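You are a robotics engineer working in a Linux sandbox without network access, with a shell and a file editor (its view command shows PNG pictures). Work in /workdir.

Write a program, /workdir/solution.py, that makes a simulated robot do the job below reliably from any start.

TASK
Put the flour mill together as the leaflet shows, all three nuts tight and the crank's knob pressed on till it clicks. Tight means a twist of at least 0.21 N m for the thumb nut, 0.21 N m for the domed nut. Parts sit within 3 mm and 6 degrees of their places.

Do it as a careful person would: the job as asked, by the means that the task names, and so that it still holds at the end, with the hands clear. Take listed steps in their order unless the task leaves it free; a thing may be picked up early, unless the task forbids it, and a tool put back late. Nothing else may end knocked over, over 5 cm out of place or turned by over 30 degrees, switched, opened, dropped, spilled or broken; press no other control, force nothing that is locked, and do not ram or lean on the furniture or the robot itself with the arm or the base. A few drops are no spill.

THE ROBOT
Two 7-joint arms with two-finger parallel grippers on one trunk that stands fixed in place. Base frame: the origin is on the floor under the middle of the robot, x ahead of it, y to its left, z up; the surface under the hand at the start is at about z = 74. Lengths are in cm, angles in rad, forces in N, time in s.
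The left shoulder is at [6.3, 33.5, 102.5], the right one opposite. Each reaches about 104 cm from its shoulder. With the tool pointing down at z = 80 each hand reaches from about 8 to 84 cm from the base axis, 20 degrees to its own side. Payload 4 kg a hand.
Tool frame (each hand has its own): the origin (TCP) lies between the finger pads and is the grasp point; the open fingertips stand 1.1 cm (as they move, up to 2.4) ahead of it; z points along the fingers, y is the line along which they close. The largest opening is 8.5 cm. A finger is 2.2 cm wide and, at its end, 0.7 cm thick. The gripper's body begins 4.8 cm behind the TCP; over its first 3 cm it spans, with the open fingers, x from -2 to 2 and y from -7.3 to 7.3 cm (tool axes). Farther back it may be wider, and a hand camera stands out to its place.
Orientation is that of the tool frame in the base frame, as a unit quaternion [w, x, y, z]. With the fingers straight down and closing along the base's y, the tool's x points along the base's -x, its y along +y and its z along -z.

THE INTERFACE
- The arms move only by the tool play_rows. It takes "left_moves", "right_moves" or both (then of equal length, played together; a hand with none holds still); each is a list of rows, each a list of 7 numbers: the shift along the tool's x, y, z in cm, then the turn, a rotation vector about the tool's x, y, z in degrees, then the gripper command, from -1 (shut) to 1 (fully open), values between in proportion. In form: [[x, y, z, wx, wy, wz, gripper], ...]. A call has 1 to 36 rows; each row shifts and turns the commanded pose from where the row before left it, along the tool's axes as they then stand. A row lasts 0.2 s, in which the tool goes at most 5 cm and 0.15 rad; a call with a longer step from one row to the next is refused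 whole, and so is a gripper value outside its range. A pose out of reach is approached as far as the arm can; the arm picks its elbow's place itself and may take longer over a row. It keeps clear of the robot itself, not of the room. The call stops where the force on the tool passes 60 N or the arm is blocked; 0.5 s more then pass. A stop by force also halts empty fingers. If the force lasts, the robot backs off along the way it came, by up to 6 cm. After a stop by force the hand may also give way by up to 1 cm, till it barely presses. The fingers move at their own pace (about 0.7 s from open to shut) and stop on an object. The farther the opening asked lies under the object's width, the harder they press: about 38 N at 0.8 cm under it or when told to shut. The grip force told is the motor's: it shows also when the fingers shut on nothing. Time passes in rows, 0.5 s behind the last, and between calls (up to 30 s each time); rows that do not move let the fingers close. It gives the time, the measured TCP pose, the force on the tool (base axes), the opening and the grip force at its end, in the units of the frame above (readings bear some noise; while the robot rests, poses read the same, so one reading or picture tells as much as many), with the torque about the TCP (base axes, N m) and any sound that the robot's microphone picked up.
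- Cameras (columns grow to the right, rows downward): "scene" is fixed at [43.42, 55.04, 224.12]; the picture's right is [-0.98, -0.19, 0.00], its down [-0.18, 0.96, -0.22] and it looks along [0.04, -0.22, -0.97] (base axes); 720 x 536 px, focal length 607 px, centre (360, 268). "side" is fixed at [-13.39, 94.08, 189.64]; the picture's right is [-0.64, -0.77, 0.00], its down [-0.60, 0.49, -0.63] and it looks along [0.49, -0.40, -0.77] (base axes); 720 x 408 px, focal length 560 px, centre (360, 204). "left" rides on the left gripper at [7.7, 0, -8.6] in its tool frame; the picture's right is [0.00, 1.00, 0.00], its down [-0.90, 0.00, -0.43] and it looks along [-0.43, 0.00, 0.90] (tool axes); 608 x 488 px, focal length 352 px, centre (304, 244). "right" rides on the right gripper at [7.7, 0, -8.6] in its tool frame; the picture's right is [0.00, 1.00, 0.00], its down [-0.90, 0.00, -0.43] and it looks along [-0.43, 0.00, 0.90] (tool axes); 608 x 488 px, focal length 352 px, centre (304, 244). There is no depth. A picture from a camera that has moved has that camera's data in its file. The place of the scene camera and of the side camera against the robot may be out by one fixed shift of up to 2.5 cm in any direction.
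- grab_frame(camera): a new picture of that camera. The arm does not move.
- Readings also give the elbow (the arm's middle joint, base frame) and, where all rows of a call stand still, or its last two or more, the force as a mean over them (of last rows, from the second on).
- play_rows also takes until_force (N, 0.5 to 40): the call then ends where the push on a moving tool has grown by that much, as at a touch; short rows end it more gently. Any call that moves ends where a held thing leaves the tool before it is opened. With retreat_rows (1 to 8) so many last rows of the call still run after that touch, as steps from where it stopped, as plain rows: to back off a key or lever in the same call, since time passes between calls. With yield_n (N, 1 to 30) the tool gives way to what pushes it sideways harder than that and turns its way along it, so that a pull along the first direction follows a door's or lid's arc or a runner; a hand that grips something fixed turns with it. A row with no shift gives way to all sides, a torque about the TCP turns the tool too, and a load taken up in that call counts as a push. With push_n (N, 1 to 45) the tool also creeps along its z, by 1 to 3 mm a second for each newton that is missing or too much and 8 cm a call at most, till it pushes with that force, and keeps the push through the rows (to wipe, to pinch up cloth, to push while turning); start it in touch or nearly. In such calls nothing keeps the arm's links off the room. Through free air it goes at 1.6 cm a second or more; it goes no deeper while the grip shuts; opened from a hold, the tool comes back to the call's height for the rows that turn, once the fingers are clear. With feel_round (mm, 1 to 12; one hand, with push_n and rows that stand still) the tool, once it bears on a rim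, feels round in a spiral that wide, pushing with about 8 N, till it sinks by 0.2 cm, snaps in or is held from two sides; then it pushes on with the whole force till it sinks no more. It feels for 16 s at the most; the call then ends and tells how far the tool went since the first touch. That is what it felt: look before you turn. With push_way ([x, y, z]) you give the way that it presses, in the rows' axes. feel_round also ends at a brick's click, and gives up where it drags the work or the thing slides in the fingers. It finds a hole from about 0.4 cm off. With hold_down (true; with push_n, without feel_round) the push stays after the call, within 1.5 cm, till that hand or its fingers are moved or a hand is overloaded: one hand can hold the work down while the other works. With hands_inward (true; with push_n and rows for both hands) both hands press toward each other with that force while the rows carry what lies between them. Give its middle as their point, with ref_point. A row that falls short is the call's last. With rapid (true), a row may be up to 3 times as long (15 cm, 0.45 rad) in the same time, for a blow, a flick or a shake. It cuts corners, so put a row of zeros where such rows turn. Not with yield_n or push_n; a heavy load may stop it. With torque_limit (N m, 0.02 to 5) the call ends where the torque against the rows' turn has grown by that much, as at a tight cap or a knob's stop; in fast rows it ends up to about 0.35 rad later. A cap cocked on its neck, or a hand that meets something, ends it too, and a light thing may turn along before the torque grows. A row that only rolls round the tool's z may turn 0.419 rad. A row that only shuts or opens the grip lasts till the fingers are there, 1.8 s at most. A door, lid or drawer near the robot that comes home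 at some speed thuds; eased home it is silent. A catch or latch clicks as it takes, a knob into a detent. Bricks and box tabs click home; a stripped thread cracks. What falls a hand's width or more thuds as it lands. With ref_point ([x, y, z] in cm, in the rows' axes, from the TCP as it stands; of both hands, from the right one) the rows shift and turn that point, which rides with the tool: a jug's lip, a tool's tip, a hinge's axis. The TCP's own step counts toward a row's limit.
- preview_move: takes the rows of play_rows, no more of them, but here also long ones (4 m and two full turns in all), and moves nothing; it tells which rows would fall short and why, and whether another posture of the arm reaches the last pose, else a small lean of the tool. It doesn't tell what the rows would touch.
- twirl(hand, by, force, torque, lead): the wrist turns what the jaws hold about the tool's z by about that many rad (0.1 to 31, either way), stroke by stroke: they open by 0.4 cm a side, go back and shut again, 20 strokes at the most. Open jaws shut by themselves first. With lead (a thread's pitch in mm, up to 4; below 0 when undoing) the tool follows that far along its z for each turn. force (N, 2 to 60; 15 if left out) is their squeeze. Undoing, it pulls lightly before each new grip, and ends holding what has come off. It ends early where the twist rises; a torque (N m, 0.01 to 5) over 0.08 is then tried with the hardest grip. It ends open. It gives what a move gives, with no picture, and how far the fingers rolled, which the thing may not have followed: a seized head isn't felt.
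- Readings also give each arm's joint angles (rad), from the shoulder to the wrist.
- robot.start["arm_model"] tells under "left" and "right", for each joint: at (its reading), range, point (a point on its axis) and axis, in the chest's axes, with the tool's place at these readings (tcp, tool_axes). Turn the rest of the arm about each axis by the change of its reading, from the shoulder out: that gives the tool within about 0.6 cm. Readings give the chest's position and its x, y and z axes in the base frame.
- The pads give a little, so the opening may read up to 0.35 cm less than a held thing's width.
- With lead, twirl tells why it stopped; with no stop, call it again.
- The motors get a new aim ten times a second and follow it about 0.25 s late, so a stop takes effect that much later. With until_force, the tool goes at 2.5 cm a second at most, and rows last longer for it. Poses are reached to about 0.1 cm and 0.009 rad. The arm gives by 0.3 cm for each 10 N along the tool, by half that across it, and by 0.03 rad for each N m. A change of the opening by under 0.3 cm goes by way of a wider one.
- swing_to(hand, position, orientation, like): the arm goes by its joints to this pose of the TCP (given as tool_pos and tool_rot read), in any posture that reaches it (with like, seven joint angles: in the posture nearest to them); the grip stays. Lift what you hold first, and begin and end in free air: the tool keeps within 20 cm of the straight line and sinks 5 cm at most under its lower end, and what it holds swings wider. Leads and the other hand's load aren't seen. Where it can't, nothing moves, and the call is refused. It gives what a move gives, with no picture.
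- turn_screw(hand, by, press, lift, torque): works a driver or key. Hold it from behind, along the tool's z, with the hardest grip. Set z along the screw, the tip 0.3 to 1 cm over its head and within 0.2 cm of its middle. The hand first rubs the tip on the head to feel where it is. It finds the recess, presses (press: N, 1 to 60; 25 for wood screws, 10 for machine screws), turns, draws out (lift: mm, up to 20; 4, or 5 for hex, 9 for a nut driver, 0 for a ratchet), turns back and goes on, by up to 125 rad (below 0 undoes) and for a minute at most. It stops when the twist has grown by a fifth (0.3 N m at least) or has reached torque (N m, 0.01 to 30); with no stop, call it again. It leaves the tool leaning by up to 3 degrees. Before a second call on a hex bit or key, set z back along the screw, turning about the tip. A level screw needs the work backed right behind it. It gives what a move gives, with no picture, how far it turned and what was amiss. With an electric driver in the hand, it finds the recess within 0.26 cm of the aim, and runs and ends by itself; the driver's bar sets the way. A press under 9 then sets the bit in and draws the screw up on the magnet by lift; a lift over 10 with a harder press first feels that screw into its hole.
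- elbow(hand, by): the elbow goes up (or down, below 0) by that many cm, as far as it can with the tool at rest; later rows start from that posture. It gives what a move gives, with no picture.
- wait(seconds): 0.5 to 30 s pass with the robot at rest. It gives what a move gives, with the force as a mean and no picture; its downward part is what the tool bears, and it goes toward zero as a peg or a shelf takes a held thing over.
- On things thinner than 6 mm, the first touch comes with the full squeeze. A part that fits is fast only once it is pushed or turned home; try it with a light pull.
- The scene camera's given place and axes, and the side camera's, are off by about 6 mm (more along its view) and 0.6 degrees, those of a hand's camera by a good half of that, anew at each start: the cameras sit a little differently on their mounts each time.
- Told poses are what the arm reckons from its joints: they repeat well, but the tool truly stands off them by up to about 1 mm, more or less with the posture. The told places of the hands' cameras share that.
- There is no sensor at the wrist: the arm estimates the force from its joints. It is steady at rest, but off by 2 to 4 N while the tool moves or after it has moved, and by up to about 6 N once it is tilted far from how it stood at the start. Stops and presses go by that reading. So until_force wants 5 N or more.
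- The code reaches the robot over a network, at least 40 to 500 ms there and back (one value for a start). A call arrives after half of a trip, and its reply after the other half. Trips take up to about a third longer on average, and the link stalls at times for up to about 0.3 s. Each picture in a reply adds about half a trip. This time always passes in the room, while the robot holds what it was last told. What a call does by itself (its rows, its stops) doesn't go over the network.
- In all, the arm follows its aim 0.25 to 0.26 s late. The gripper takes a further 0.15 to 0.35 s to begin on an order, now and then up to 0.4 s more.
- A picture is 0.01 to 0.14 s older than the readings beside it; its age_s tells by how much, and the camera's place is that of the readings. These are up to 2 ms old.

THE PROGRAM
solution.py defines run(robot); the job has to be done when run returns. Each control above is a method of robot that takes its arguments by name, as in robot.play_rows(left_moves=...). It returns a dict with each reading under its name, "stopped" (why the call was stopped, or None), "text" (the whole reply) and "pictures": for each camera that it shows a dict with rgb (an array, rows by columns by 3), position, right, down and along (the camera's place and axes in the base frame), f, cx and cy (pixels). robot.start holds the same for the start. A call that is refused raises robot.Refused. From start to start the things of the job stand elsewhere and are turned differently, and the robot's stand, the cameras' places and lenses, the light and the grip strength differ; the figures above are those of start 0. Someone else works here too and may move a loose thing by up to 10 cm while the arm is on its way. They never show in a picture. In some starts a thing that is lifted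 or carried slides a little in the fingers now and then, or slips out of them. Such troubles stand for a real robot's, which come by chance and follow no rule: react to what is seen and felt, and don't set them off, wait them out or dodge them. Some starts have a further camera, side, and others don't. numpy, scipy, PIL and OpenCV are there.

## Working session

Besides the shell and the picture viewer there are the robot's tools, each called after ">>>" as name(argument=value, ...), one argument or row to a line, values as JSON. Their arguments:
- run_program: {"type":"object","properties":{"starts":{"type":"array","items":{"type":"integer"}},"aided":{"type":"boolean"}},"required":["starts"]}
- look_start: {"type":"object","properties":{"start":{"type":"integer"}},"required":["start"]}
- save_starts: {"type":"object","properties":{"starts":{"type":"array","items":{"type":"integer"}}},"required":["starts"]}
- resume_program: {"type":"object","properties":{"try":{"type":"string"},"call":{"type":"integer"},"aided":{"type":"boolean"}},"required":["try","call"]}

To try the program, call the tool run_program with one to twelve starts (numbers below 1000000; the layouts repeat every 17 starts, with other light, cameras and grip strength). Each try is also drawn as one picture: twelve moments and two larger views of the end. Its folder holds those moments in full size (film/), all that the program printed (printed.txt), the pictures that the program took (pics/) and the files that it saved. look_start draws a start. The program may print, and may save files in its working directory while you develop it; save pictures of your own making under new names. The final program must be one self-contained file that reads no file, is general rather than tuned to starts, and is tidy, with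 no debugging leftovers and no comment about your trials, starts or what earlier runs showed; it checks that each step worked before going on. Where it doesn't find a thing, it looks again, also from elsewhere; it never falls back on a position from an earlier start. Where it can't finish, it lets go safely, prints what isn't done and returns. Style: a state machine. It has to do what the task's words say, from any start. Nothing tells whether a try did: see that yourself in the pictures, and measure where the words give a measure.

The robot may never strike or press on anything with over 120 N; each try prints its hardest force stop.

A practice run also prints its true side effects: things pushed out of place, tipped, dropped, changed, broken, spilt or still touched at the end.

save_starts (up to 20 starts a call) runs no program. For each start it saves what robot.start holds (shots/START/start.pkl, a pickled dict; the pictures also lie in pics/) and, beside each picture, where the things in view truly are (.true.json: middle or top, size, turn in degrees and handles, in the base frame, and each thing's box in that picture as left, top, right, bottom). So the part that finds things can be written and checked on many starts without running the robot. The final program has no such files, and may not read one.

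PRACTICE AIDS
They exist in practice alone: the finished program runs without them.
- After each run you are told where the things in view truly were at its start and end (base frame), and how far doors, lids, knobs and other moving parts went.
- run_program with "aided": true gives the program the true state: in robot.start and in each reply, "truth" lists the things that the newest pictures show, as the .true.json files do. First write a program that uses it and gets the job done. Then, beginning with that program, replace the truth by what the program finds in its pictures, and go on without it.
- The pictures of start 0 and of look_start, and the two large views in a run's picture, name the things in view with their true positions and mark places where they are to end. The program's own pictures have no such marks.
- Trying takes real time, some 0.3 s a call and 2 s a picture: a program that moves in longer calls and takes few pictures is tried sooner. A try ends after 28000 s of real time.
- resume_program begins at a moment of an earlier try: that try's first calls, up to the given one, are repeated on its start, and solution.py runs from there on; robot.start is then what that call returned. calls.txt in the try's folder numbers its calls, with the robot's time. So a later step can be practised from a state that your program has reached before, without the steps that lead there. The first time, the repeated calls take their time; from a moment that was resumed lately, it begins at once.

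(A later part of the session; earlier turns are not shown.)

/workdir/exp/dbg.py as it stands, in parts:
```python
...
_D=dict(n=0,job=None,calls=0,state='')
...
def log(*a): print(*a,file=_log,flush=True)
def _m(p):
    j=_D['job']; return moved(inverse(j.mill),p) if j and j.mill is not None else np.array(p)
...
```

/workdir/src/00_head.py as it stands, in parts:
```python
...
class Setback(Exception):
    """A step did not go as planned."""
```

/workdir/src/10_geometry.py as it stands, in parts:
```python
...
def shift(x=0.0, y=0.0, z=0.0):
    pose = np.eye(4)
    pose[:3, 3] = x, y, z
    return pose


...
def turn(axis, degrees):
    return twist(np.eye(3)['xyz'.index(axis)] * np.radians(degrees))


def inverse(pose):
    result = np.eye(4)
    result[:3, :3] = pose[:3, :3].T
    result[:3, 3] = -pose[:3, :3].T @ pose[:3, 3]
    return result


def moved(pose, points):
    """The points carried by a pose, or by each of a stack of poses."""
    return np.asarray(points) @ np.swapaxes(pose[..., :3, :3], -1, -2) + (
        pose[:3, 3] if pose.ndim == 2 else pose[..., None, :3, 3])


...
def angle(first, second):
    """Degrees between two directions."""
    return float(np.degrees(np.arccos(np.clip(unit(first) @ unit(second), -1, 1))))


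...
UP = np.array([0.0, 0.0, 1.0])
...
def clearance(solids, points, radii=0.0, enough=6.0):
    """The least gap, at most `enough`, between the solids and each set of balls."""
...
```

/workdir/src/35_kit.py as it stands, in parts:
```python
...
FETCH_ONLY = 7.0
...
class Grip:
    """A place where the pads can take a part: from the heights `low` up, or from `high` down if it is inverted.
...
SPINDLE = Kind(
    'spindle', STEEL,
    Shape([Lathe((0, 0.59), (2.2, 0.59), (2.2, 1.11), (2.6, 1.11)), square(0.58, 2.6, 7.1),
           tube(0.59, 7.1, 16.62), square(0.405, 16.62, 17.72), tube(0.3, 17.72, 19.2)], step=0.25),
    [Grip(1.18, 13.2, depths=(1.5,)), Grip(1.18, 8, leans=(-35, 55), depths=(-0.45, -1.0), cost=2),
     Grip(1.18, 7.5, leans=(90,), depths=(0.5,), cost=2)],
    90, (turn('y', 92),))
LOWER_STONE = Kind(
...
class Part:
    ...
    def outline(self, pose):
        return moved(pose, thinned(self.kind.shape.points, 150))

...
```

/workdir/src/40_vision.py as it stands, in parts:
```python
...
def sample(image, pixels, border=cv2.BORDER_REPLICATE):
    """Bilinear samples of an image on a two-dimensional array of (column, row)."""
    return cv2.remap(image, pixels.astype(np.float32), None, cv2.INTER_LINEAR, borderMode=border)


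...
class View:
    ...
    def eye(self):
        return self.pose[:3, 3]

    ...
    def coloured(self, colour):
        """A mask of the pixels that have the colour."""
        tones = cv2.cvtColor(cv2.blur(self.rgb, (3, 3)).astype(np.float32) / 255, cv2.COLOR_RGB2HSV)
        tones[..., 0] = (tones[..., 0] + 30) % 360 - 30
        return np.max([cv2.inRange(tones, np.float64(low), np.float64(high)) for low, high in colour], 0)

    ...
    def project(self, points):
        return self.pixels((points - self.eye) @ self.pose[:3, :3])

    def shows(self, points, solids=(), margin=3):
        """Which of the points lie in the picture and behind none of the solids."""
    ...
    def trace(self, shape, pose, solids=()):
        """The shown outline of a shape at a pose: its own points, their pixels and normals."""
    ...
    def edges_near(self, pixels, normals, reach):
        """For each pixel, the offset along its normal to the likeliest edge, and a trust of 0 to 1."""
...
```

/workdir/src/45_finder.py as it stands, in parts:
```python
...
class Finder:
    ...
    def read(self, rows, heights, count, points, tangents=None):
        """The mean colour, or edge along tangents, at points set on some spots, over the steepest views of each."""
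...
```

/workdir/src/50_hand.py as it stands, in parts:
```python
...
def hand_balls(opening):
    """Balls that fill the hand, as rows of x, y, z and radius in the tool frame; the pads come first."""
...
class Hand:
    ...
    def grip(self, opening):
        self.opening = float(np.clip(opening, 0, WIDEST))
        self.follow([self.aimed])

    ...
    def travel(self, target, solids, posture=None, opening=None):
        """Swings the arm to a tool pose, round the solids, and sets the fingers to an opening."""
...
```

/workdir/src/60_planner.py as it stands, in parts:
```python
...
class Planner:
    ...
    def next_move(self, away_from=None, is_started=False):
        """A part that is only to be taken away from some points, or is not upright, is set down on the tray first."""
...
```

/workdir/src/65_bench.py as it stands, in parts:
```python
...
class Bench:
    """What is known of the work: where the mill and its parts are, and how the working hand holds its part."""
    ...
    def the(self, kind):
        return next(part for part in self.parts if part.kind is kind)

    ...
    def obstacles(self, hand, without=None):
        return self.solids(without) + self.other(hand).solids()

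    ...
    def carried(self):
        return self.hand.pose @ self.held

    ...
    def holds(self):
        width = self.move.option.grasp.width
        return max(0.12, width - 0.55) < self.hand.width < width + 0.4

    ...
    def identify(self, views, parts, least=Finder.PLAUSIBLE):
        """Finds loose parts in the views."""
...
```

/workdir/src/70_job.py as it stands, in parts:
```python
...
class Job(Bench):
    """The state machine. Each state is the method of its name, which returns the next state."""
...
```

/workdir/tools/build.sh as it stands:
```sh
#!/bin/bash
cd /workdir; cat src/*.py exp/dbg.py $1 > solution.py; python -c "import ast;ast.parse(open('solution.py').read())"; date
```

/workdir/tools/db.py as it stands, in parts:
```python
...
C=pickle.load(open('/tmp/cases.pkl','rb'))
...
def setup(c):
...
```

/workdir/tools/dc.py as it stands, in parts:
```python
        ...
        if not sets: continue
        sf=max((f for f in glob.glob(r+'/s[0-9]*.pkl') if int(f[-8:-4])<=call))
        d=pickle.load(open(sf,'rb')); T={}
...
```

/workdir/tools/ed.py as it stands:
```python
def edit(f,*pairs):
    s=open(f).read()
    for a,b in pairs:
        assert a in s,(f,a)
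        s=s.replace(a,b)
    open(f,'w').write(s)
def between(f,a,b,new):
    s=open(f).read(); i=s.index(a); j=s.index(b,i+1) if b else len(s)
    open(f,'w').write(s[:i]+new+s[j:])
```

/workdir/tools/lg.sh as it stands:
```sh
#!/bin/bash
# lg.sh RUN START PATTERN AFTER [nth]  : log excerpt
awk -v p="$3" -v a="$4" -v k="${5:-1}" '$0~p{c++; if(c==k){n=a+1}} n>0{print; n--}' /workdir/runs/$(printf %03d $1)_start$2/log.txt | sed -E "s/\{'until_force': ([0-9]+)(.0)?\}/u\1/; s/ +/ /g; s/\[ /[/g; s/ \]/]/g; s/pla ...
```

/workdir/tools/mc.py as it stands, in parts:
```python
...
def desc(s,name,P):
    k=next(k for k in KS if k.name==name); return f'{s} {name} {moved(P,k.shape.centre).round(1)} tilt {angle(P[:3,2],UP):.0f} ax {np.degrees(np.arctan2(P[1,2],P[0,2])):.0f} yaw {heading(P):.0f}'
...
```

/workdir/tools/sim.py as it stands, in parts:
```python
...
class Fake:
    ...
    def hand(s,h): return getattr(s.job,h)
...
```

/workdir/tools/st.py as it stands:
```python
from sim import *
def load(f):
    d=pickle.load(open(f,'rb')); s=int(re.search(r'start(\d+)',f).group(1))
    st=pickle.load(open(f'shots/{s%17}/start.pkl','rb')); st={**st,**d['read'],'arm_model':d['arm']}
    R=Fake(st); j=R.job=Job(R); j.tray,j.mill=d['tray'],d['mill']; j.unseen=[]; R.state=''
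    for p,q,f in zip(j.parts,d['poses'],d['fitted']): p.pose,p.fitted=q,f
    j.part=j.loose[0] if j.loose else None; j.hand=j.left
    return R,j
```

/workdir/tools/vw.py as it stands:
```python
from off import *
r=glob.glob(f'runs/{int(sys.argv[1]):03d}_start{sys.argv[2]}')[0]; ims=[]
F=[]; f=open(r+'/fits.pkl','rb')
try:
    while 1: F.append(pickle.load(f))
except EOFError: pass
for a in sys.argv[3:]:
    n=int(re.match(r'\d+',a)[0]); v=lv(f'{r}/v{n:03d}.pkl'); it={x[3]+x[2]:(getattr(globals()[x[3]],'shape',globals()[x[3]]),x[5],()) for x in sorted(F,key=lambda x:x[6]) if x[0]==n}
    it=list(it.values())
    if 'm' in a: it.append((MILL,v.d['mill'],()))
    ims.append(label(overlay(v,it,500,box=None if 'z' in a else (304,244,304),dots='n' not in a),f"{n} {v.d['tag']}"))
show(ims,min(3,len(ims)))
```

```bash
cd /workdir && export OMP_NUM_THREADS=1 OPENBLAS_NUM_THREADS=1 && cat > tools/sp4.py <<'E'
import db
from st import *
import time
for i in (100,25,73,89,91):
    c=db.C[i]; R,j=load('runs/021_start2574/s0204.pkl'); d=pickle.load(open(c['sf'],'rb'))
    sp=j.part=j.the(SPINDLE); sp.pose=j.mill@inverse(d['mill'])@pickle.load(open(f'/tmp/found{i}.pkl','rb')); t=time.time()
    for step in range(4):
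        j.part=sp; m=j.next_move()
        if not m.hand: print(i,'NO MOVE',j.part.kind.name); j.part.missed_at.append(j.part.pose); continue
        print(i,j.part.kind.name,m.hand.name,round(m.cost,1),m.option.grasp.family[1:],None if m.target is None else (moved(inverse(j.mill),m.target[:3,3]).round(0),round(angle(m.target[:3,2],UP))),f'{time.time()-t:.0f}s')
        if m.target is None: break
        j.part.pose=m.target
E
python tools/sp4.py
```

```text
100 spindle left 3.3 (0, 0, 0, 1.5) None 0s
25 spindle left 14.7 (0, 0, 55, -0.45) (array([-0., 20., 75.]), 0) 2s
25 spindle left 0.2 (0, 0, 0, 1.5) None 3s
73 spindle left 32.4 (0, 0, 55, -0.45, 1) (array([-0., 20., 75.]), 0) 9s
73 spindle left 0.2 (0, 0, 0, 1.5) None 10s
89 crank left 5.9 (0, 0, 15, 1.15) (array([-0., 25., 75.]), 0) 4s
89 knob left 5.2 (0, 0, 0, 1.15) (array([-4., 32., 75.]), 0) 8s
89 NO MOVE spindle
89 NO MOVE spindle
91 spindle right 9.4 (0, 0, 55, -0.45) None 0s
```

```bash
cd /workdir && cat tools/mc.py; ls -la /tmp/*.pkl | head -30
```

```text
"""Monte Carlo of dropped parts: saves dead ends to v/dead.pkl. python tools/mc.py N | python tools/mc.py (retest)"""
from sim import *
KS=[BEARING,LOWER_STONE,WORM,UPPER_STONE,CASE,HOPPER,PILLAR,BUSH,THUMB_NUT,THUMB_NUT,DOMED_NUT,KNOB,CRANK,BRIDGE,DRAWER]
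LS=(0,1,2,3,4,5,7,8,9,10,11,13,14,15)
def stage(s,name):
    R,j=setup(s); p=next(q for q in j.parts if q.kind.name==name); i=j.parts.index(p)
    for q in j.parts[:i]: j.part=q; q.pose=j.home; q.fitted=True
    j.part=p; j.hand=j.left
    return R,j,p
def test(s,name,P):
    R,j,p=stage(s,name); p.pose=j.mill@P
    for k in range(3):
        j.part=p
        if j.next_move().hand: return k
        p.missed_at.append(p.pose)
        if j.part is not p: j.part.missed_at.append(j.part.pose)
    return 9
def desc(s,name,P):
    k=next(k for k in KS if k.name==name); return f'{s} {name} {moved(P,k.shape.centre).round(1)} tilt {angle(P[:3,2],UP):.0f} ax {np.degrees(np.arctan2(P[1,2],P[0,2])):.0f} yaw {heading(P):.0f}'
if __name__=='__main__':
  if ARGS:
    rng=np.random.default_rng(1); D=[]; off_=n=0
    for it in range(ARGS[0]):
        s=LS[rng.integers(len(LS))]; kind=KS[rng.integers(len(KS))]; R,j,p=stage(s,kind.name)
        c=moved(inverse(j.mill),p.centre)[:2]*min(1,rng.uniform(0,1.4))
        u=rng.uniform(); att=np.eye(4) if u<.45 and kind is not PILLAR else turn('x',180) if u<.6 and kind not in(PILLAR,CRANK,DOMED_NUT,KNOB) else kind.lying[rng.integers(len(kind.lying))]
        S=[q for q in j.solids(p) if q.pose[2,3]+np.abs(q.pose[2,:3])@q.half>TABLE+.3]
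        A=turn('z',rng.uniform(0,360))@att@shift(*-kind.shape.centre); pts=moved(A,thinned(kind.shape.points,300))
        def at(c,lev): return shift(*c,lev-pts[:,2].min())@A
        def level(c): return BOARD if -21.5<c[0]<7.4 and abs(c[1])<43.9 else TABLE
        def free(c,lev): return clearance([q for q in S if q.pose[2,3]+np.abs(q.pose[2,:3])@q.half>lev+.3],moved(j.mill@shift(*c,lev-pts[:,2].min()),pts))>.05
        a=rng.uniform(0,2*np.pi); d=np.array([np.cos(a),np.sin(a)]); L=abs(rng.normal(0,4)) if rng.uniform()<.5 else rng.uniform(5,25)
        for _ in range(80):
            if free(c,level(c)): break
            c=c+.5*d
        while L>0:
            e=c+.2*d; L-=.2
            if level(e)<level(c):
                for _ in range(30):
                    if free(e,TABLE): break
                    e=e+.2*d
            if level(e)>level(c) or not free(e,level(e)):
                e=c-d*rng.uniform(0,1)**2*2; c=e if free(e,level(c)) and level(e)==level(c) else c; break
            c=e
        if c[0]<-23.8: off_+=1; continue
        if not free(c,level(c)): continue
        P=at(c,level(c)); n+=1
        if c[0]<5 and clearance([q for q in S if q.pose[2,3]>BOARD],moved(j.mill@P,kind.shape.points),enough=9)>5: continue
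        r=test(s,kind.name,P)
        if r: D.append((s,kind.name,P)); print(it,r,desc(*D[-1]),flush=True); pickle.dump(D,open('v/dead.pkl','wb'))
    print(n,'samples',off_,'off table')
  else:
    for i,x in enumerate(pickle.load(open('v/dead.pkl','rb'))):
        t0=time.time(); r=test(*x); print(i,r,f'{time.time()-t0:.0f}s',desc(*x) if r>2 else '',end='\n' if r>2 else '| ',flush=True)
-rw-r--r-- 1 agent agent  6975 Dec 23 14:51 /tmp/bench0.pkl
-rw-r--r-- 1 agent agent  5334 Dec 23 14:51 /tmp/bench1.pkl
-rw-r--r-- 1 agent agent 46152 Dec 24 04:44 /tmp/cases.pkl
-rw-r--r-- 1 agent agent     0 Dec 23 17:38 /tmp/fits.pkl
-rw-r--r-- 1 agent agent   278 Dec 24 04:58 /tmp/found100.pkl
-rw-r--r-- 1 agent agent   278 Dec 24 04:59 /tmp/found101.pkl
-rw-r--r-- 1 agent agent   278 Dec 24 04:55 /tmp/found25.pkl
-rw-r--r-- 1 agent agent   278 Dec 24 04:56 /tmp/found73.pkl
-rw-r--r-- 1 agent agent   278 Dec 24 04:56 /tmp/found89.pkl
-rw-r--r-- 1 agent agent   278 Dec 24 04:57 /tmp/found91.pkl
-rw-r--r-- 1 agent agent   278 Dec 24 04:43 /tmp/sp.pkl
```

```bash
cd /workdir && export OMP_NUM_THREADS=1 OPENBLAS_NUM_THREADS=1 && python - <<'E'
exec(open('tools/ed.py').read())
edit('src/35_kit.py',
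("     Grip(1.18, 7.5, leans=(90,), depths=(0.5,), cost=2)],\n",
 "     Grip(1.18, 7.5, leans=(90,), depths=(0.5,), cost=2),\n     *(Grip(1.18, low, low + 2.2, leans=(90,), depths=(0.5,), cost=FETCH_ONLY) for low in (-0.2, 11, 14.3))],\n"))
edit('tools/sp4.py',("(100,25,73,89,91)","(73,89)"))
E
python tools/sp4.py; cat > tools/mc2.py <<'E'
from mc import *
for i,x in enumerate(pickle.load(open('v/dead.pkl','rb'))): print(i,desc(*x))
E
python tools/mc2.py
```

```text
73 spindle left 32.4 (0, 0, 55, -0.45, 1) (array([-0., 20., 75.]), 0) 13s
73 spindle left 0.2 (0, 0, 0, 1.5) None 14s
89 spindle left 28.6 (1, 0, 90, 0.5) (array([-0., 18., 76.]), 92) 10s
89 spindle left 8.2 (0, 0, 55, -0.45) None 10s
0 11 bridge bar [18.1  6.3 74.5] tilt 180 ax 75 yaw 0
1 5 thumb nut [ 9.4 14.6 75.3] tilt 90 ax 159 yaw 159
2 1 crank [-8.  10.8 76.5] tilt 90 ax -32 yaw 58
3 5 domed nut [  8.9 -19.7  75.4] tilt 90 ax -127 yaw -112
4 2 pillar [  5.3 -14.4  76.2] tilt 90 ax 26 yaw 26
5 9 pillar [ 20.6 -39.5  75. ] tilt 90 ax 85 yaw 85
```

```bash
cd /workdir && export OMP_NUM_THREADS=1 OPENBLAS_NUM_THREADS=1 && timeout 400 python tools/mc.py
```

```text
0 9 10s 11 bridge bar [18.1  6.3 74.5] tilt 180 ax 75 yaw 0
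1 0 18s | 2 0 31s | 3 0 11s | 4 1 17s | 5 0 9s | 
```

```bash
cd /workdir && cat > exp/drop2.py <<'E'

# ======== practice harness: bearing, then the spindle is let fall several times and has to be recovered
_R=dict(rng=None,left=4)
Bench.loose=property(lambda self:[p for p in self.parts[2:4] if not p.fitted] and [p for p in self.parts[2:]+self.parts[:2] if not p.fitted])
_carry0=Job.carry
def _carry(self):
    if self.part.kind is not SPINDLE or not _R['left']: return _carry0(self)
    rng=_R['rng']=_R['rng'] or np.random.default_rng(int(abs(self.mill[1,3])*100000)); hand=self.hand; _D['state']='carry'; _R['left']-=1
    for _ in range(30):
        P=self.mill@shift(rng.uniform(-3,5),rng.uniform(-17,-2),rng.uniform(84,90))@turn('z',rng.uniform(0,360))@turn('x',rng.uniform(4,16))@turn('z',rng.uniform(0,360))
        T=P@inverse(self.held); b=np.vstack([hand_balls(hand.width),hand.load])
        if clearance(self.obstacles(hand),moved(T,b[:,:3]),b[:,3])<1.5: continue
        try: hand.travel(T,self.obstacles(hand)); break
        except Setback:
            if not self.holds(): break
    log('DROP',self.part.kind.name,_m(self.carried[:3,3]),round(angle(self.carried[:3,2],UP))); hand.grip(hand.width+3)
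    self.setbacks=self.effort=0
    raise Setback('let fall on purpose')
Job.carry=_carry
E
tools/build.sh exp/drop2.py
```

```text
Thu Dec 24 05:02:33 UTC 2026
```

>>> run_program(
  starts=[52,56,60],
  aided=true,
)

```text
start 52: the program ran to its end; ended at 1877 s after 716 calls; force stops 0; side effects: mill spindle on the floor; picture: runs/022_start52/film.png
truly, at the start (base frame, cm): flour drawer middle [53.6, 49.7, 76.9], turned -90.0 degrees; flour drawer middle [53.6, 58.9, 76.9], turned -90.0 degrees; bronze bearing middle [55.7, -15.7, 75.2], turned 177.0 degrees; spindle middle [56.0, 15.3, 84.8], turned -90.0 degrees; lower millstone middle [54.4, 77.6, 75.7], turned 62.0 degrees; feed worm middle [47.0, 77.9, 75.5], turned 125.0 degrees; upper millstone middle [47.5, 69.0, 76.0], turned -90.0 degrees; stone case middle [37.5, 74.1, 77.9], turned -14.0 degrees; hopper middle [39.5, 50.5, 78.7], turned -90.0 degrees; black pillar middle [56.0, 8.0, 81.1], turned -90.0 degrees; black pillar middle [56.0, 1.2, 81.1], turned -90.0 degrees; bridge bar middle [36.7, 4.5, 76.5], turned -90.0 degrees; white bush middle [51.4, -10.2, 76.7], turned -52.0 degrees; crank middle [62.4, 36.8, 75.8], turned 89.0 degrees; thumb nut middle [46.0, 18.9, 75.9], turned -161.0 degrees; thumb nut middle [60.2, -2.5, 75.9], turned 75.0 degrees
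truly, at the end (base frame, cm): flour drawer middle [53.6, 49.7, 76.9], turned -90.0 degrees; flour drawer middle [53.6, 58.9, 76.9], turned -90.0 degrees; bronze bearing middle [53.3, 32.5, 81.8], turned -122.0 degrees; spindle middle [19.7, 32.6, 0.9], turned 142.0 degrees; lower millstone middle [54.4, 77.6, 75.7], turned 62.0 degrees; feed worm middle [47.0, 77.9, 75.5], turned 125.0 degrees; upper millstone middle [47.5, 69.0, 76.0], turned -90.0 degrees; stone case middle [37.5, 74.1, 77.9], turned -14.0 degrees; hopper middle [39.5, 50.5, 78.7], turned -90.0 degrees; black pillar middle [56.0, 8.1, 81.1], turned -96.0 degrees; black pillar middle [56.0, 1.2, 81.1], turned -90.0 degrees; bridge bar middle [36.7, 4.5, 76.5], turned -90.0 degrees; white bush middle [51.4, -10.2, 76.7], turned -52.0 degrees; crank middle [62.4, 36.8, 75.8], turned 89.0 degrees; thumb nut middle [46.0, 18.9, 75.9], turned -161.0 degrees; thumb nut middle [60.2, -2.5, 75.9], turned 75.0 degrees
carry, spindle: let fall on purpose
The spindle has left the fingers.
carry, spindle: let fall on purpose
The spindle has left the fingers.
carry, spindle: let fall on purpose
The spindle has left the fingers.
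carry, spindle: let fall on purpose
The spindle has left the fingers.
approach, spindle: it is no longer where it was
pick, spindle: it does not sit in the fingers as it should
approach, spindle: it is no longer where it was
approach, spindle: it is no longer where it was
approach, spindle: it is no longer where it was
approach, spindle: it is no longer where it was
approach, spindle: it is no longer where it was
approach, spindle: it is no longer where it was
approach, spindle: it is no longer where it was
Not done: spindle, lower millstone, feed worm, upper millstone, stone case, hopper, pillar, pillar, bridge bar, bush, thumb nut, thumb nut, crank, domed nut, knob, drawer, drawer

start 56: the program ran to its end; ended at 630 s after 249 calls; force stops 0; side effects: none; picture: runs/022_start56/film.png
truly, at the start (base frame, cm): flour drawer middle [63.6, 39.7, 76.9], turned -90.0 degrees; flour drawer middle [63.6, 48.9, 76.9], turned -90.0 degrees; bronze bearing middle [75.3, -16.8, 75.2], turned 52.0 degrees; spindle middle [66.0, 5.3, 84.8], turned -90.0 degrees; lower millstone middle [49.7, 68.0, 75.6], turned 15.0 degrees; feed worm middle [66.0, 69.0, 75.5], turned -145.0 degrees; upper millstone middle [57.8, 63.8, 76.0], turned 36.0 degrees; stone case middle [49.5, 51.5, 77.9], turned -90.0 degrees; hopper middle [49.5, 40.5, 78.7], turned -90.0 degrees; black pillar middle [66.0, -2.0, 81.1], turned -90.0 degrees; black pillar middle [66.0, -8.8, 81.1], turned -90.0 degrees; bridge bar middle [46.7, -5.5, 76.5], turned -90.0 degrees; white bush middle [59.3, -13.0, 76.7], turned -113.0 degrees; crank middle [53.2, 0.6, 77.8], turned -90.0 degrees; thumb nut middle [43.1, 21.4, 75.9], turned 167.0 degrees; domed nut middle [73.5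, -3.6, 75.2], turned 41.0 degrees
truly, at the end (base frame, cm): flour drawer middle [63.5, 39.7, 76.9], turned -90.0 degrees; flour drawer middle [63.5, 48.9, 76.9], turned -90.0 degrees; bronze bearing middle [63.3, 22.5, 81.8], turned 82.0 degrees; spindle middle [61.4, 5.9, 76.4], turned 180.0 degrees; lower millstone middle [49.7, 68.0, 75.6], turned 15.0 degrees; feed worm middle [66.0, 69.0, 75.5], turned -145.0 degrees; upper millstone middle [57.8, 63.8, 76.0], turned 36.0 degrees; stone case middle [49.5, 51.5, 77.9], turned -90.0 degrees; hopper middle [49.5, 40.5, 78.7], turned -90.0 degrees; black pillar middle [66.0, -2.0, 81.1], turned -90.0 degrees; black pillar middle [66.0, -8.8, 81.1], turned -90.0 degrees; bridge bar middle [46.7, -5.5, 76.5], turned -90.0 degrees; white bush middle [59.3, -13.0, 76.7], turned -113.0 degrees; crank middle [53.2, 0.6, 77.8], turned -90.0 degrees; thumb nut middle [59.3, 6.6, 75.9], turned 151.0 degrees; thumb nut middle [43.1, 21.4, 75.9], turned 167.0 degrees
carry, spindle: let fall on purpose
The spindle has left the fingers.
pick, spindle: the left hand stopped short
set_down, spindle: the hand has no room to put it there
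set_down, spindle: the hand has no room to put it there
set_down, spindle: the hand has no room to put it there
set_down, spindle: the hand has no room to put it there
set_down, spindle: the hand has no room to put it there
set_down, spindle: the hand has no room to put it there
set_down, spindle: the hand has no room to put it there
set_down, spindle: the hand has no room to put it there
set_down, spindle: the hand has no room to put it there
set_down, spindle: the hand has no room to put it there
set_down, spindle: the hand has no room to put it there
Not done: spindle, lower millstone, feed worm, upper millstone, stone case, hopper, pillar, pillar, bridge bar, bush, thumb nut, thumb nut, crank, domed nut, knob, drawer, drawer

start 60: the program ran to its end; ended at 1982 s after 668 calls; force stops 0; side effects: mill spindle on the floor; mill bush on the floor; picture: runs/022_start60/film.png
truly, at the start (base frame, cm): flour drawer middle [68.6, 39.7, 76.9], turned -90.0 degrees; flour drawer middle [68.6, 48.9, 76.9], turned -90.0 degrees; bronze bearing middle [57.9, -8.8, 76.4], turned -6.0 degrees; spindle middle [71.0, 5.3, 84.8], turned -90.0 degrees; lower millstone middle [71.0, 59.0, 76.1], turned -90.0 degrees; feed worm middle [61.1, 68.5, 75.5], turned 102.0 degrees; upper millstone middle [50.0, 68.9, 75.4], turned 32.0 degrees; stone case middle [54.5, 51.5, 77.9], turned -90.0 degrees; hopper middle [54.5, 40.5, 78.7], turned -90.0 degrees; black pillar middle [71.0, -2.0, 81.1], turned -90.0 degrees; black pillar middle [71.0, -8.8, 81.1], turned -90.0 degrees; bridge bar middle [51.7, -5.5, 76.5], turned -90.0 degrees; white bush middle [51.5, 12.7, 76.7], turned -155.0 degrees; crank middle [75.5, 0.9, 77.0], turned 92.0 degrees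; thumb nut middle [59.2, 8.3, 75.9], turned 79.0 degrees; thumb nut middle [79.5, 21.5, 74.7], turned -174.0 degrees
truly, at the end (base frame, cm): flour drawer middle [68.6, 39.7, 76.9], turned -90.0 degrees; flour drawer middle [68.6, 48.9, 76.9], turned -90.0 degrees; bronze bearing middle [68.3, 22.5, 81.8], turned 34.0 degrees; spindle middle [17.5, 29.7, 0.9], turned 14.0 degrees; lower millstone middle [71.0, 59.0, 76.1], turned -90.0 degrees; feed worm middle [61.1, 68.5, 75.5], turned 102.0 degrees; upper millstone middle [50.0, 68.9, 75.4], turned 32.0 degrees; stone case middle [54.5, 51.5, 77.9], turned -90.0 degrees; hopper middle [54.5, 40.5, 78.7], turned -90.0 degrees; black pillar middle [71.0, -2.0, 81.1], turned -90.0 degrees; black pillar middle [71.0, -8.8, 81.1], turned -90.0 degrees; bridge bar middle [51.7, -5.5, 76.5], turned -90.0 degrees; white bush middle [3.2, 42.5, 1.3], turned 50.0 degrees; crank middle [75.5, 0.9, 77.0], turned 93.0 degrees; thumb nut middle [59.2, 8.3, 75.9], turned 79.0 degrees; thumb nut middle [64.2, 6.6, 75.9], turned -133.0 degrees
pick, thumb nut: the fingers missed it
carry, spindle: let fall on purpose
The spindle has left the fingers.
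approach, spindle: it is no longer where it was
approach, spindle: it is no longer where it was
approach, spindle: it is no longer where it was
pick, spindle: the fingers missed it
approach, spindle: it is no longer where it was
approach, spindle: it is no longer where it was
approach, spindle: it is no longer where it was
approach, spindle: it is no longer where it was
approach, spindle: it is no longer where it was
Not done: spindle, lower millstone, feed worm, upper millstone, stone case, hopper, pillar, pillar, bridge bar, bush, thumb nut, thumb nut, crank, domed nut, knob, drawer, drawer
```

```bash
cd /workdir; W=200 tools/lg.sh 22 56 "^DROP" 75 1 | grep -v -E "swing|track|fit_square|find_started|likeness"; echo; for s in 52 60; do grep -E "^DROP|found spindle|TRUE|    move" runs/022_start$s/log.txt | sed -n '/^DROP/,$p' | sed 's/look v[0-9]* call [0-9]*//' | uniq | cut -c1-130 | head -26; echo; done
```

```text
DROP spindle [3.2 -14.15 85.22] 8
 #108 242s l p1 [4.59 -12.43 100.94] F [-1 0 -2] w 4.22 part [3.15 -14.14 85.21] {'heard': 'thud'}
RECOVER spindle cpu 81 
 #109 243s l p1 [4.59 -12.43 100.94] F [-1 0 -2] w 5.13 
SEARCH spindle cpu 81 
 #111 246s l p1 [-0.2 -19.35 99.87] F [0 0 0] w 8.51 
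 look v31 call 112 TRUE [11.83 -7.36 75.5] yaw 108.0 tilt 97 z [73.0, 77.9]
 look v32 call 114 TRUE [11.83 -7.36 75.5] yaw 108.0 tilt 97 z [73.0, 77.9]
 look v33 call 116 TRUE [11.83 -7.36 75.5] yaw 108.0 tilt 97 z [73.0, 77.9]
 look v34 call 118 TRUE [11.83 -7.36 75.5] yaw 108.0 tilt 97 z [73.0, 77.9]
 seen spindle 0.31 [11.8 -7.3 75.5] t97 | 0.27 [11.9 -7.2 76.] t92 | 0.22 [12. -7.2 75.9] t101 |
 look v35 call 120 TRUE [11.83 -7.36 75.5] yaw 108.0 tilt 97 z [73.0, 77.9]
 look v36 call 122 TRUE [11.83 -7.36 75.5] yaw 108.0 tilt 97 z [73.0, 77.9]
 look v37 call 125 TRUE [11.83 -7.36 75.5] yaw 108.0 tilt 97 z [73.0, 77.9]
 look v38 call 129 TRUE [11.83 -7.36 75.5] yaw 108.0 tilt 97 z [73.0, 77.9]
 look v39 call 131 TRUE [11.83 -7.36 75.5] yaw 108.0 tilt 97 z [73.0, 77.9]
 look v40 call 133 TRUE [11.83 -7.36 75.5] yaw 108.0 tilt 97 z [73.0, 77.9]
 look v41 call 135 TRUE [11.83 -7.36 75.5] yaw 108.0 tilt 97 z [73.0, 77.9]
 look v42 call 137 TRUE [11.83 -7.36 75.5] yaw 108.0 tilt 97 z [73.0, 77.9]
 look v43 call 139 TRUE [11.83 -7.36 75.5] yaw 108.0 tilt 97 z [73.0, 77.9]
 look v44 call 143 TRUE [11.83 -7.36 75.5] yaw 108.0 tilt 97 z [73.0, 77.9]
 look v45 call 145 TRUE [11.83 -7.36 75.5] yaw 108.0 tilt 97 z [73.0, 77.9]
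 look v46 call 148 TRUE [11.83 -7.36 75.5] yaw 108.0 tilt 97 z [73.0, 77.9]
 look v47 call 151 TRUE [11.83 -7.36 75.5] yaw 108.0 tilt 97 z [73.0, 77.9]
 look v48 call 153 TRUE [11.83 -7.36 75.5] yaw 108.0 tilt 97 z [73.0, 77.9]
 look v49 call 155 TRUE [11.83 -7.36 75.5] yaw 108.0 tilt 97 z [73.0, 77.9]
 look v50 call 157 TRUE [11.83 -7.36 75.5] yaw 108.0 tilt 97 z [73.0, 77.9]
 look v51 call 159 TRUE [11.83 -7.36 75.5] yaw 108.0 tilt 97 z [73.0, 77.9]
 look v52 call 161 TRUE [11.83 -7.36 75.5] yaw 108.0 tilt 97 z [73.0, 77.9]
 look v53 call 163 TRUE [11.83 -7.36 75.5] yaw 108.0 tilt 97 z [73.0, 77.9]
 seen spindle 0.26 [11.8 -7.3 75.4] t95 | 0.26 [2.8 46.5 83.6] t0 | 0.24 [3. 46.5 83.6] t1 |
 seen domed nut 0.53 [10.1 -26.2 75.2] t0 | 0.48 [10.1 -26.2 75.3] t6 | 0.44 [10.1 -26.1 75.4] t7 |
 found spindle (array([11.8 , -7.28, 75.45]), 95)
APPROACH spindle cpu 222 

DROP spindle [ -1.48 -16.    86.41] 4
   TRUE [  7.43 -17.13  77.1 ] yaw -99.0 tilt 107 z [73.3, 81.0]
    found spindle (array([  7.36, -17.07,  77.19]), 107)
   TRUE [  7.43 -17.13  77.1 ] yaw -99.0 tilt 107 z [73.3, 81.0]
    move left cost 13.6 fam (0, 0, 90, 0.5) w 1.18 spin 0 open 3.4 -> (array([-15.03,  -0.01,  75.2 ]), 60, 0)
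   TRUE [  7.43 -17.23  83.2 ] yaw -98.0 tilt 107 z [79.3, 87.0]
   TRUE [-14.97  -0.23  90.7 ] yaw -33.0 tilt 0 z [81.1, 100.3]
   TRUE [-14.97  -0.03  84.8 ] yaw -32.0 tilt 0 z [75.2, 94.4]
    move left cost 1.2 fam (0, 0, 15, 1.5) w 1.18 spin 75 open 3.4 -> None
   TRUE [-14.97  -0.03  90.8 ] yaw -32.0 tilt 0 z [81.2, 100.4]
DROP spindle [-2.64 -9.5  87.28] 7
   TRUE [ -2.47 -22.53  76.  ] yaw 59.0 tilt 92 z [74.6, 77.5]
    found spindle (array([ -2.54, -22.47,  76.04]), 92)
   TRUE [ -2.47 -22.53  76.  ] yaw 59.0 tilt 92 z [74.6, 77.5]
    move right cost 11.3 fam (0, 0, 55, -0.45) w 1.18 spin 15 open 3.4 -> None
   TRUE [ -2.47 -22.53  81.9 ] yaw 53.0 tilt 92 z [80.5, 83.4]
DROP spindle [  2.26 -16.    89.19] 11
   TRUE [ 11.03 -26.53  75.5 ] yaw -131.0 tilt 97 z [72.9, 78.1]
    found spindle (array([ 10.99, -26.56,  75.37]), 96)
   TRUE [ 11.03 -26.53  75.5 ] yaw -131.0 tilt 97 z [72.9, 78.1]
    move right cost 23.8 fam (0, 0, 90, 0.5) w 1.18 spin 30 open 3.4 -> (array([-15.03,   7.99,  75.2 ]), 60, 0)
   TRUE [ 11.03 -26.53  81.4 ] yaw -131.0 tilt 96 z [78.8, 84.0]
   TRUE [-14.97   7.97  90.7 ] yaw -35.0 tilt 1 z [81.1, 100.3]
   TRUE [-14.97   8.07  84.8 ] yaw -35.0 tilt 0 z [75.2, 94.4]
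    move left cost 0.8 fam (0, 0, 0, 1.5) w 1.18 spin 300 open 3.4 -> None
   TRUE [-15.07   8.07  90.7 ] yaw -35.0 tilt 0 z [81.1, 100.3]

DROP spindle [-0.26 -4.55 85.76] 5
   TRUE [-50.64   7.19   0.9 ] yaw 14.0 tilt 92 z [-0.9, 2.6]
   TRUE [-50.68   7.18   0.9 ] yaw 14.0 tilt 92 z [-0.9, 2.6]
    found spindle (array([-7.13, 46.15, 83.6 ]), 0)
   TRUE [-50.68   7.18   0.9 ] yaw 14.0 tilt 92 z [-0.9, 2.6]
    found spindle (array([-7.2 , 46.18, 83.6 ]), 0)
   TRUE [-50.68   7.18   0.9 ] yaw 14.0 tilt 92 z [-0.9, 2.6]
    found spindle (array([-7.11, 46.85, 83.67]), 6)
   TRUE [-50.68   7.18   0.9 ] yaw 14.0 tilt 92 z [-0.9, 2.6]
    found spindle (array([-7.12, 46.85, 83.73]), 6)
   TRUE [-50.68   7.18   0.9 ] yaw 14.0 tilt 92 z [-0.9, 2.6]
    move left cost 1.1 fam (0, 0, 15, 1.5) w 1.18 spin 75 open 3.4 -> None
   TRUE [-50.68   7.18   0.9 ] yaw 14.0 tilt 92 z [-0.9, 2.6]
    found spindle (array([-7.16, 46.17, 83.6 ]), 0)
   TRUE [-50.68   7.18   0.9 ] yaw 14.0 tilt 92 z [-0.9, 2.6]
    found spindle (array([-7.13, 46.14, 83.6 ]), 0)
   TRUE [-50.68   7.18   0.9 ] yaw 14.0 tilt 92 z [-0.9, 2.6]
    found spindle (array([-7.14, 46.15, 83.6 ]), 0)
   TRUE [-50.68   7.18   0.9 ] yaw 14.0 tilt 92 z [-0.9, 2.6]
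    found spindle (array([-7.2 , 46.14, 83.6 ]), 0)
   TRUE [-50.68   7.18   0.9 ] yaw 14.0 tilt 92 z [-0.9, 2.6]
    found spindle (array([-7.2 , 46.12, 83.6 ]), 0)
   TRUE [-50.68   7.18   0.9 ] yaw 14.0 tilt 92 z [-0.9, 2.6]
```

```bash
cd /workdir && sed -n '/^DROP/,$p' runs/022_start56/log.txt | sed -n '/^APPROACH spindle/,$p' | grep -v -E "fit_square" | cut -c1-200 | sed 's/  */ /g' | (head -34; echo ...; tail -16)
```

```text
APPROACH spindle cpu 222 
 #164 404s r swing [-28.37 -60.57 111.95] F [1 2 0] w 8.51 
 #165 405s l play_1 [-28.15 38.47 112.01] F [ 0 0 -2] w 3.38 
 #166 408s l swing [ -0.52 25.47 103.61] F [-1 0 -1] w 3.38 
 #167 411s l swing [13.49 -5.24 89.98] F [ 0 1 -1] w 3.38 
 #168 412s l swing [13.52 -5.19 82.99] F [-1 0 0] w 3.38 
 look v54 call 169 TRUE [11.83 -7.36 75.5 ] yaw 108.0 tilt 97 z [73.0, 77.9]
 fit measure SPINDLE sup 0.52 c [11.8 -7.29 75.45] d [ 0. -0.01 -0. ] rot [-0. 1.2 -3.6] yaw 37.2 tilt 96.6
 fit measure SPINDLE sup 0.52 c [11.8 -7.29 75.45] d [-0. -0.01 -0. ] rot [ 0.1 1.2 -2.9] yaw 37.8 tilt 96.6
 likeness 0.56
 move left cost 24.3 fam (1, 0, 90, 0.5) w 1.18 spin 345 open 3.4 -> (array([-15.02, -6.04, 75.2 ]), 60, 0)
PICK spindle cpu 230 
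 #170 414s l play_4 [13.1 -4.67 81.84] F [ 0 -1 -1] w 3.38 
 #171 416s l play_11 {'until_force': 8} [13.29 -4.75 80.13] F [0 1 0] w 3.38 TOUCH 
!! SETBACK pick spindle the left hand stopped short
RECOVER spindle cpu 230 
 #172 418s l play_6 {'until_force': 12} [13.15 -4.73 83.03] F [-2 0 -1] w 3.38 
SEARCH spindle cpu 230 
 #173 420s l swing [13.1 -4.76 96.99] F [-2 -1 -1] w 3.38 
 #174 427s l swing [ 7.86 -12.95 99.94] F [-1 0 -1] w 3.38 
 #175 429s l play_1 [ 7.86 -12.95 99.92] F [-1 -1 0] w 8.51 
 look v55 call 176 TRUE [11.83 -7.36 75.5 ] yaw 108.0 tilt 97 z [73.0, 77.9]
 #177 430s l swing [ 7.97 -2.93 99.95] F [-1 -1 -1] w 8.51 
 look v56 call 178 TRUE [11.83 -7.36 75.5 ] yaw 108.0 tilt 97 z [73.0, 77.9]
 seen spindle 0.29 [11.8 -7.3 75.4] t97 | 0.24 [11.9 -7.2 76. ] t92 | 0.19 [11.9 16.4 83.1] t22 |
 #179 461s l swing [ -2.03 8.61 103.09] F [ 0 -1 -1] w 8.51 
 look v57 call 180 TRUE [11.83 -7.36 75.5 ] yaw 108.0 tilt 97 z [73.0, 77.9]
 #181 471s l swing [ -3.51 -8.57 103.11] F [ 0 0 -1] w 8.51 
 look v58 call 182 TRUE [11.83 -7.36 75.5 ] yaw 108.0 tilt 97 z [73.0, 77.9]
 #183 475s l swing [ -7.82 9.98 104. ] F [-1 1 0] w 8.51 
 #184 476s l swing [-7.77 9.98 99.49] F [-2 0 0] w 8.51 
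 look v59 call 185 TRUE [11.83 -7.36 75.5 ] yaw 108.0 tilt 97 z [73.0, 77.9]
 #186 477s l swing [ -7.73 9.92 103.96] F [-2 -1 -1] w 8.51 
 #187 482s l swing [ 13.1 5.29 103.95] F [0 1 0] w 8.51 
...
wplay_rows': 77}
 #242 613s l play_36 {'until_force': 7.0} [ -6.14 -22.68 87.22] F [-3 3 2] w 1.22 part [ -6.31 -22.61 75.23] TOUCH 
 #243 614s l play_1 [ -6.15 -22.68 87.22] F [-3 3 2] w 2.13 
 #244 617s l play_12 {'until_force': 12} [ -6.12 -22.64 93.2 ] F [-3 2 2] w 2.13 
 #245 618s l swing [ -6.09 -22.64 96.97] F [-2 3 1] w 2.13 
 #246 621s l swing [ 11.19 -17.13 94.67] F [-2 1 1] w 2.13 
 #247 624s l swing [15.62 -1.84 99.49] F [-1 1 0] w 2.13 
 #248 627s l swing [ 2.55 21.54 104.38] F [-2 0 0] w 2.13 
 #249 630s l swing [-28.26 38.5 112.02] F [-1 0 -1] w 2.13 
```

```bash
cd /workdir && grep -v -E "fit_square" runs/022_start56/log.txt | cut -c1-200 | sed 's/  */ /g' | tail -62 | head -30; python tools/vw.py 22 56 54n 55z 55zn
```

```text
 look v76 call 229 TRUE [11.83 -7.36 75.5 ] yaw 108.0 tilt 97 z [73.0, 77.9]
 fit measure SPINDLE sup 0.58 c [11.78 -7.28 75.56] d [-0.02 -0.04 -0.01] rot [-0.5 -0.7 -1.6] yaw 39.1 tilt 95.4
 fit measure SPINDLE sup 0.59 c [11.78 -7.28 75.56] d [-0.02 -0.04 -0.01] rot [ 0.2 -0.7 -1.2] yaw 39.4 tilt 95.3
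 likeness 0.59
 move left cost 24.7 fam (0, 0, 90, 0.5) w 1.18 spin 345 open 3.4 -> (array([ -4.03, -22.05, 75.2 ]), 30, 0)
PICK spindle cpu 338 
 #230 586s l play_2 [13.37 -5.07 82.21] F [0 0 0] w 3.38 
 #231 589s l play_11 {'until_force': 8} [13.44 -5.16 77.16] F [-1 -2 -1] w 3.38 
 #232 590s l play_2 [13.44 -5.16 77.19] F [-1 -2 -1] w 3.38 
 #233 591s l play_1 [13.41 -5.13 77.2 ] F [-1 -1 1] w 1.22 
 #234 592s l play_6 [13.35 -5.1 83.14] F [-1 0 -2] w 1.22 part [ 4.51 -13.53 82.37] 
 look v77 call 235 TRUE [11.83 -7.36 81.4 ] yaw 107.0 tilt 96 z [79.0, 83.8]
 fit inspect_load SPINDLE sup 0.47 c [11.77 -7.39 81.3 ] d [ 0.04 -0.12 -0.19] rot [ 0.4 1.9 -0.9] yaw 36.2 tilt 96.9
SET_DOWN spindle cpu 339 
 #236 597s l swing [ 16.83 -24.97 87.92] F [-2 0 -2] w 1.22 part [ 7.71 -31.79 83.41] 
 #237 599s l swing [ 14.45 -34.43 94.99] F [-3 1 -1] w 1.22 part [ 8.34 -40.72 86.43] 
 #238 602s l swing [ 7.01 -32.49 102.48] F [-2 2 0] w 1.22 part [ 5.56 -36.85 91.13] 
 #239 604s l swing [ -6.16 -22.72 111. ] F [-2 1 0] w 1.22 part [ -3.98 -22.11 98.97] 
 #240 606s l swing [ -6.22 -22.73 93.18] F [-3 2 0] w 1.22 part [ -4.02 -22.05 81.15] 
 look v78 call 241 TRUE [ -4.08 -22.14 90.8 ] yaw -160.0 tilt 1 z [81.1, 100.4]
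 fit inspect_load SPINDLE sup 0.56 c [ -4.8 -22.31 90.65] d [-0.78 -0.21 -0.11] rot [ 2.7 9.7 -1.2] yaw 29.0 tilt 9.8
SET_DOWN spindle cpu 341 
!! SETBACK set_down spindle the hand has no room to put it there
RECOVER spindle cpu 341 
SET_DOWN spindle cpu 341 
!! SETBACK set_down spindle the hand has no room to put it there
RECOVER spindle cpu 341 
SET_DOWN spindle cpu 341 
!! SETBACK set_down spindle the hand has no room to put it there
RECOVER spindle cpu 341 
```

View /workdir/v/a.png

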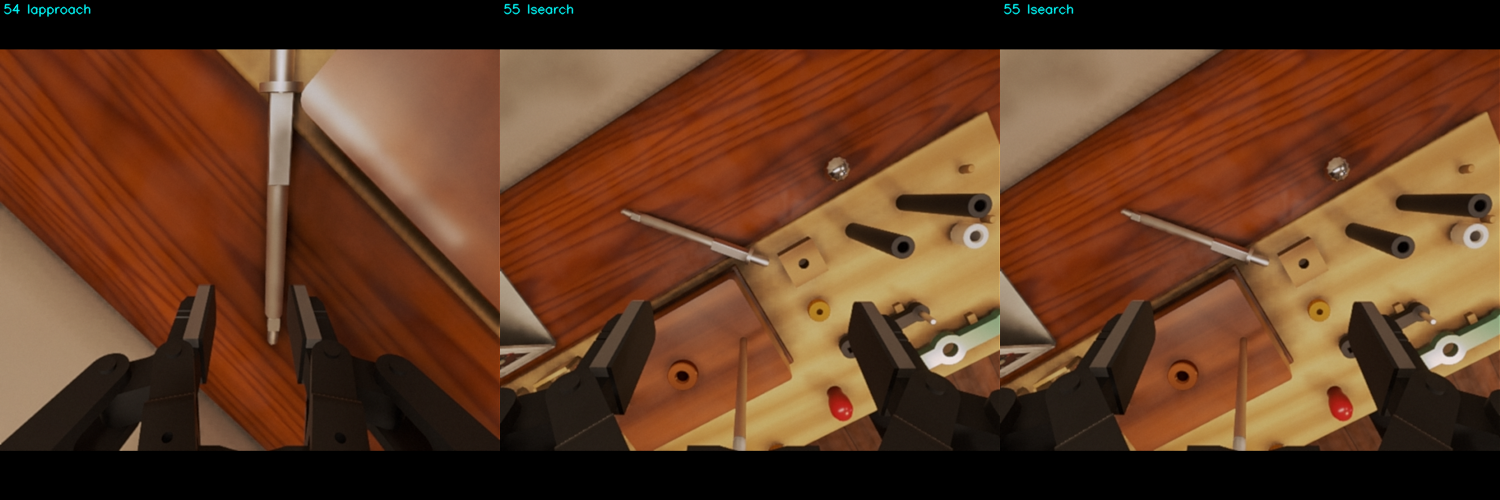

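```bash
cd /workdir && export OMP_NUM_THREADS=1 OPENBLAS_NUM_THREADS=1 && cat > tools/sp5.py <<'E'
from db import *
def add(r,sets,at,T):
    sf=sorted(glob.glob(r+'/s[0-9]*.pkl')); sf=[f for f in sf if pickle.load(open(f,'rb'))['fitted'][2]][0]; d=pickle.load(open(sf,'rb'))
    C.append(dict(r=r,name='spindle',at=np.array(at),sets=[list(sets)],sf=sf,T=[dict(centre=moved(d['mill'],T[0]),tilt=T[1],name='spindle')],old=[(3,moved(d['poses'][3],SPINDLE.shape.centre))],res='',fixed=True))
add('runs/022_start56',range(31,35),[3,-14,90],([11.83,-7.36,75.5],97))
add('runs/022_start56',range(35,54),[3,-14,90],([11.83,-7.36,75.5],97))
def parts(views,k,pose,solids):
    W=[];S=[];N=[];M=[]
    for v in views:
        pts,px,nm=v.trace(k.shape,pose,solids)
        if not len(pts): continue
        off,tr=v.edges_near(px,nm,2); b=np.sqrt(tr)*np.exp(-.5*(off/1.3)**2)
        e=np.sort(np.linalg.eigvals(np.linalg.solve(nm.T@nm+.5*np.eye(2),nm.T@(b[:,None]*nm))).real); W.append(e[0]);S.append(e[1]);N.append(len(nm));M.append(len(k.shape.outline(moved(inverse(pose),v.eye))[0]))
    points=moved(pose,k.mark[0]); sh=np.concatenate([sample(v.coloured(k.colour),v.project(points)[None])[0][v.shows(points,solids)] for v in views])/255
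    return f'weak {np.average(W,weights=N):.2f} strong {np.average(S,weights=N):.2f} n {N} of {M} col {sh.mean():.2f} shown {len(sh)/len(points):.1f}'
REC=[]
import off
_l=likeness
def lk(views,k,pose,s,sol):
    r=_l(views,k,pose,s,sol); REC.append((r,views,pose,sol)); return r
off.likeness=lk
if __name__=='__main__':
  OUT={}
  for i in map(int,sys.argv[1:]):
    b,p,V,T=setup(C[i]); REC.clear(); b.identify(V,[p]); k=p.kind; seen=[]; print('case',i)
    OUT[i]=[(r,[v.file for v in vs],q,np.linalg.norm(moved(q,k.shape.centre)-T[0]['centre'])) for r,vs,q,sol in REC]
    for r,vs,q,sol in sorted(REC,key=lambda x:-x[0]):
        c=moved(q,k.shape.centre)
        if any(np.linalg.norm(c-x)<2 for x in seen): continue
        seen.append(c); print('  ','TRUE ' if np.linalg.norm(c-T[0]['centre'])<1 else 'false',f'{r:.2f}',moved(inverse(b.mill),c).round(0),round(angle(q[:3,2],UP)),parts(vs,k,q,sol),flush=True)
        if len(seen)>4: break
  pickle.dump(OUT,open('/tmp/rec.pkl','wb'))
E
python tools/sp5.py 102 103 73 89; python tools/vw.py 22 56 77 78 78n
```

```text
case 102
   TRUE  0.38 [12. -7. 75.] 97 weak 0.32 strong 0.77 n [261, 256, 247, 249] of [261, 256, 247, 249] col 0.93 shown 4.0
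   false 0.24 [ 7. -3. 77.] 100 weak 0.18 strong 0.59 n [257] of [257] col 0.93 shown 1.0
   false 0.20 [12. 14. 83.] 31 weak 0.15 strong 0.49 n [58, 3, 162] of [259, 270, 285] col 0.93 shown 1.0
   false 0.20 [ 8. -5. 79.] 112 weak 0.15 strong 0.48 n [252, 158] of [252, 229] col 0.86 shown 1.7
   false 0.20 [14. -6. 75.] 100 weak 0.13 strong 0.55 n [247, 257, 241, 240] of [247, 257, 241, 240] col 0.90 shown 4.0
case 103
   TRUE  0.33 [12. -7. 75.] 95 weak 0.27 strong 0.64 n [258, 281, 214, 249] of [258, 281, 254, 249] col 0.95 shown 3.8
   false 0.20 [ 7. -5. 78.] 112 weak 0.14 strong 0.51 n [240, 252, 146, 202] of [240, 252, 213, 202] col 0.70 shown 3.7
   false 0.20 [ 7. -4. 76.] 99 weak 0.14 strong 0.52 n [261, 262, 148, 232] of [261, 262, 239, 232] col 0.87 shown 3.6
   false 0.16 [12. -7. 77.] 113 weak 0.11 strong 0.48 n [248, 259, 236, 218] of [248, 259, 251, 218] col 0.73 shown 4.0
   false 0.15 [10. -9. 77.] 113 weak 0.10 strong 0.43 n [254, 235, 233, 212] of [254, 235, 261, 212] col 0.77 shown 3.9
case 73
   TRUE  0.42 [ -2. -12.  76.] 92 weak 0.36 strong 0.74 n [252, 254, 184, 193] of [252, 254, 255, 257] col 0.99 shown 3.6
   false 0.33 [  0. -12.  76.] 95 weak 0.28 strong 0.61 n [256, 247, 205, 203] of [256, 247, 254, 254] col 0.86 shown 3.9
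   false 0.29 [ 7. -5. 76.] 97 weak 0.23 strong 0.64 n [248, 241, 256, 244] of [248, 246, 256, 254] col 0.69 shown 4.0
   false 0.28 [  1. -12.  79.] 106 weak 0.25 strong 0.44 n [251, 252, 202, 204] of [251, 252, 247, 249] col 0.76 shown 3.9
   false 0.27 [  4. -12.  77.] 100 weak 0.24 strong 0.40 n [247, 247, 252, 253] of [247, 247, 252, 253] col 0.57 shown 4.0
case 89
   TRUE  0.39 [  2. -11.  76.] 90 weak 0.36 strong 0.56 n [251, 247, 169] of [251, 247, 249] col 0.98 shown 2.9
   false 0.38 [ 7. -4. 77.] 87 weak 0.35 strong 0.52 n [162, 231] of [246, 252] col 0.79 shown 1.7
   false 0.24 [-13.  -2.  85.] 0 weak 0.22 strong 0.32 n [100] of [256] col 0.90 shown 0.4
   false 0.23 [  6. -11.  76.] 102 weak 0.19 strong 0.45 n [249, 250, 250, 174] of [249, 250, 261, 253] col 0.76 shown 3.6
   false 0.19 [  2. -12.  78.] 109 weak 0.15 strong 0.40 n [249, 243, 232, 153] of [249, 243, 248, 246] col 0.84 shown 3.7
```

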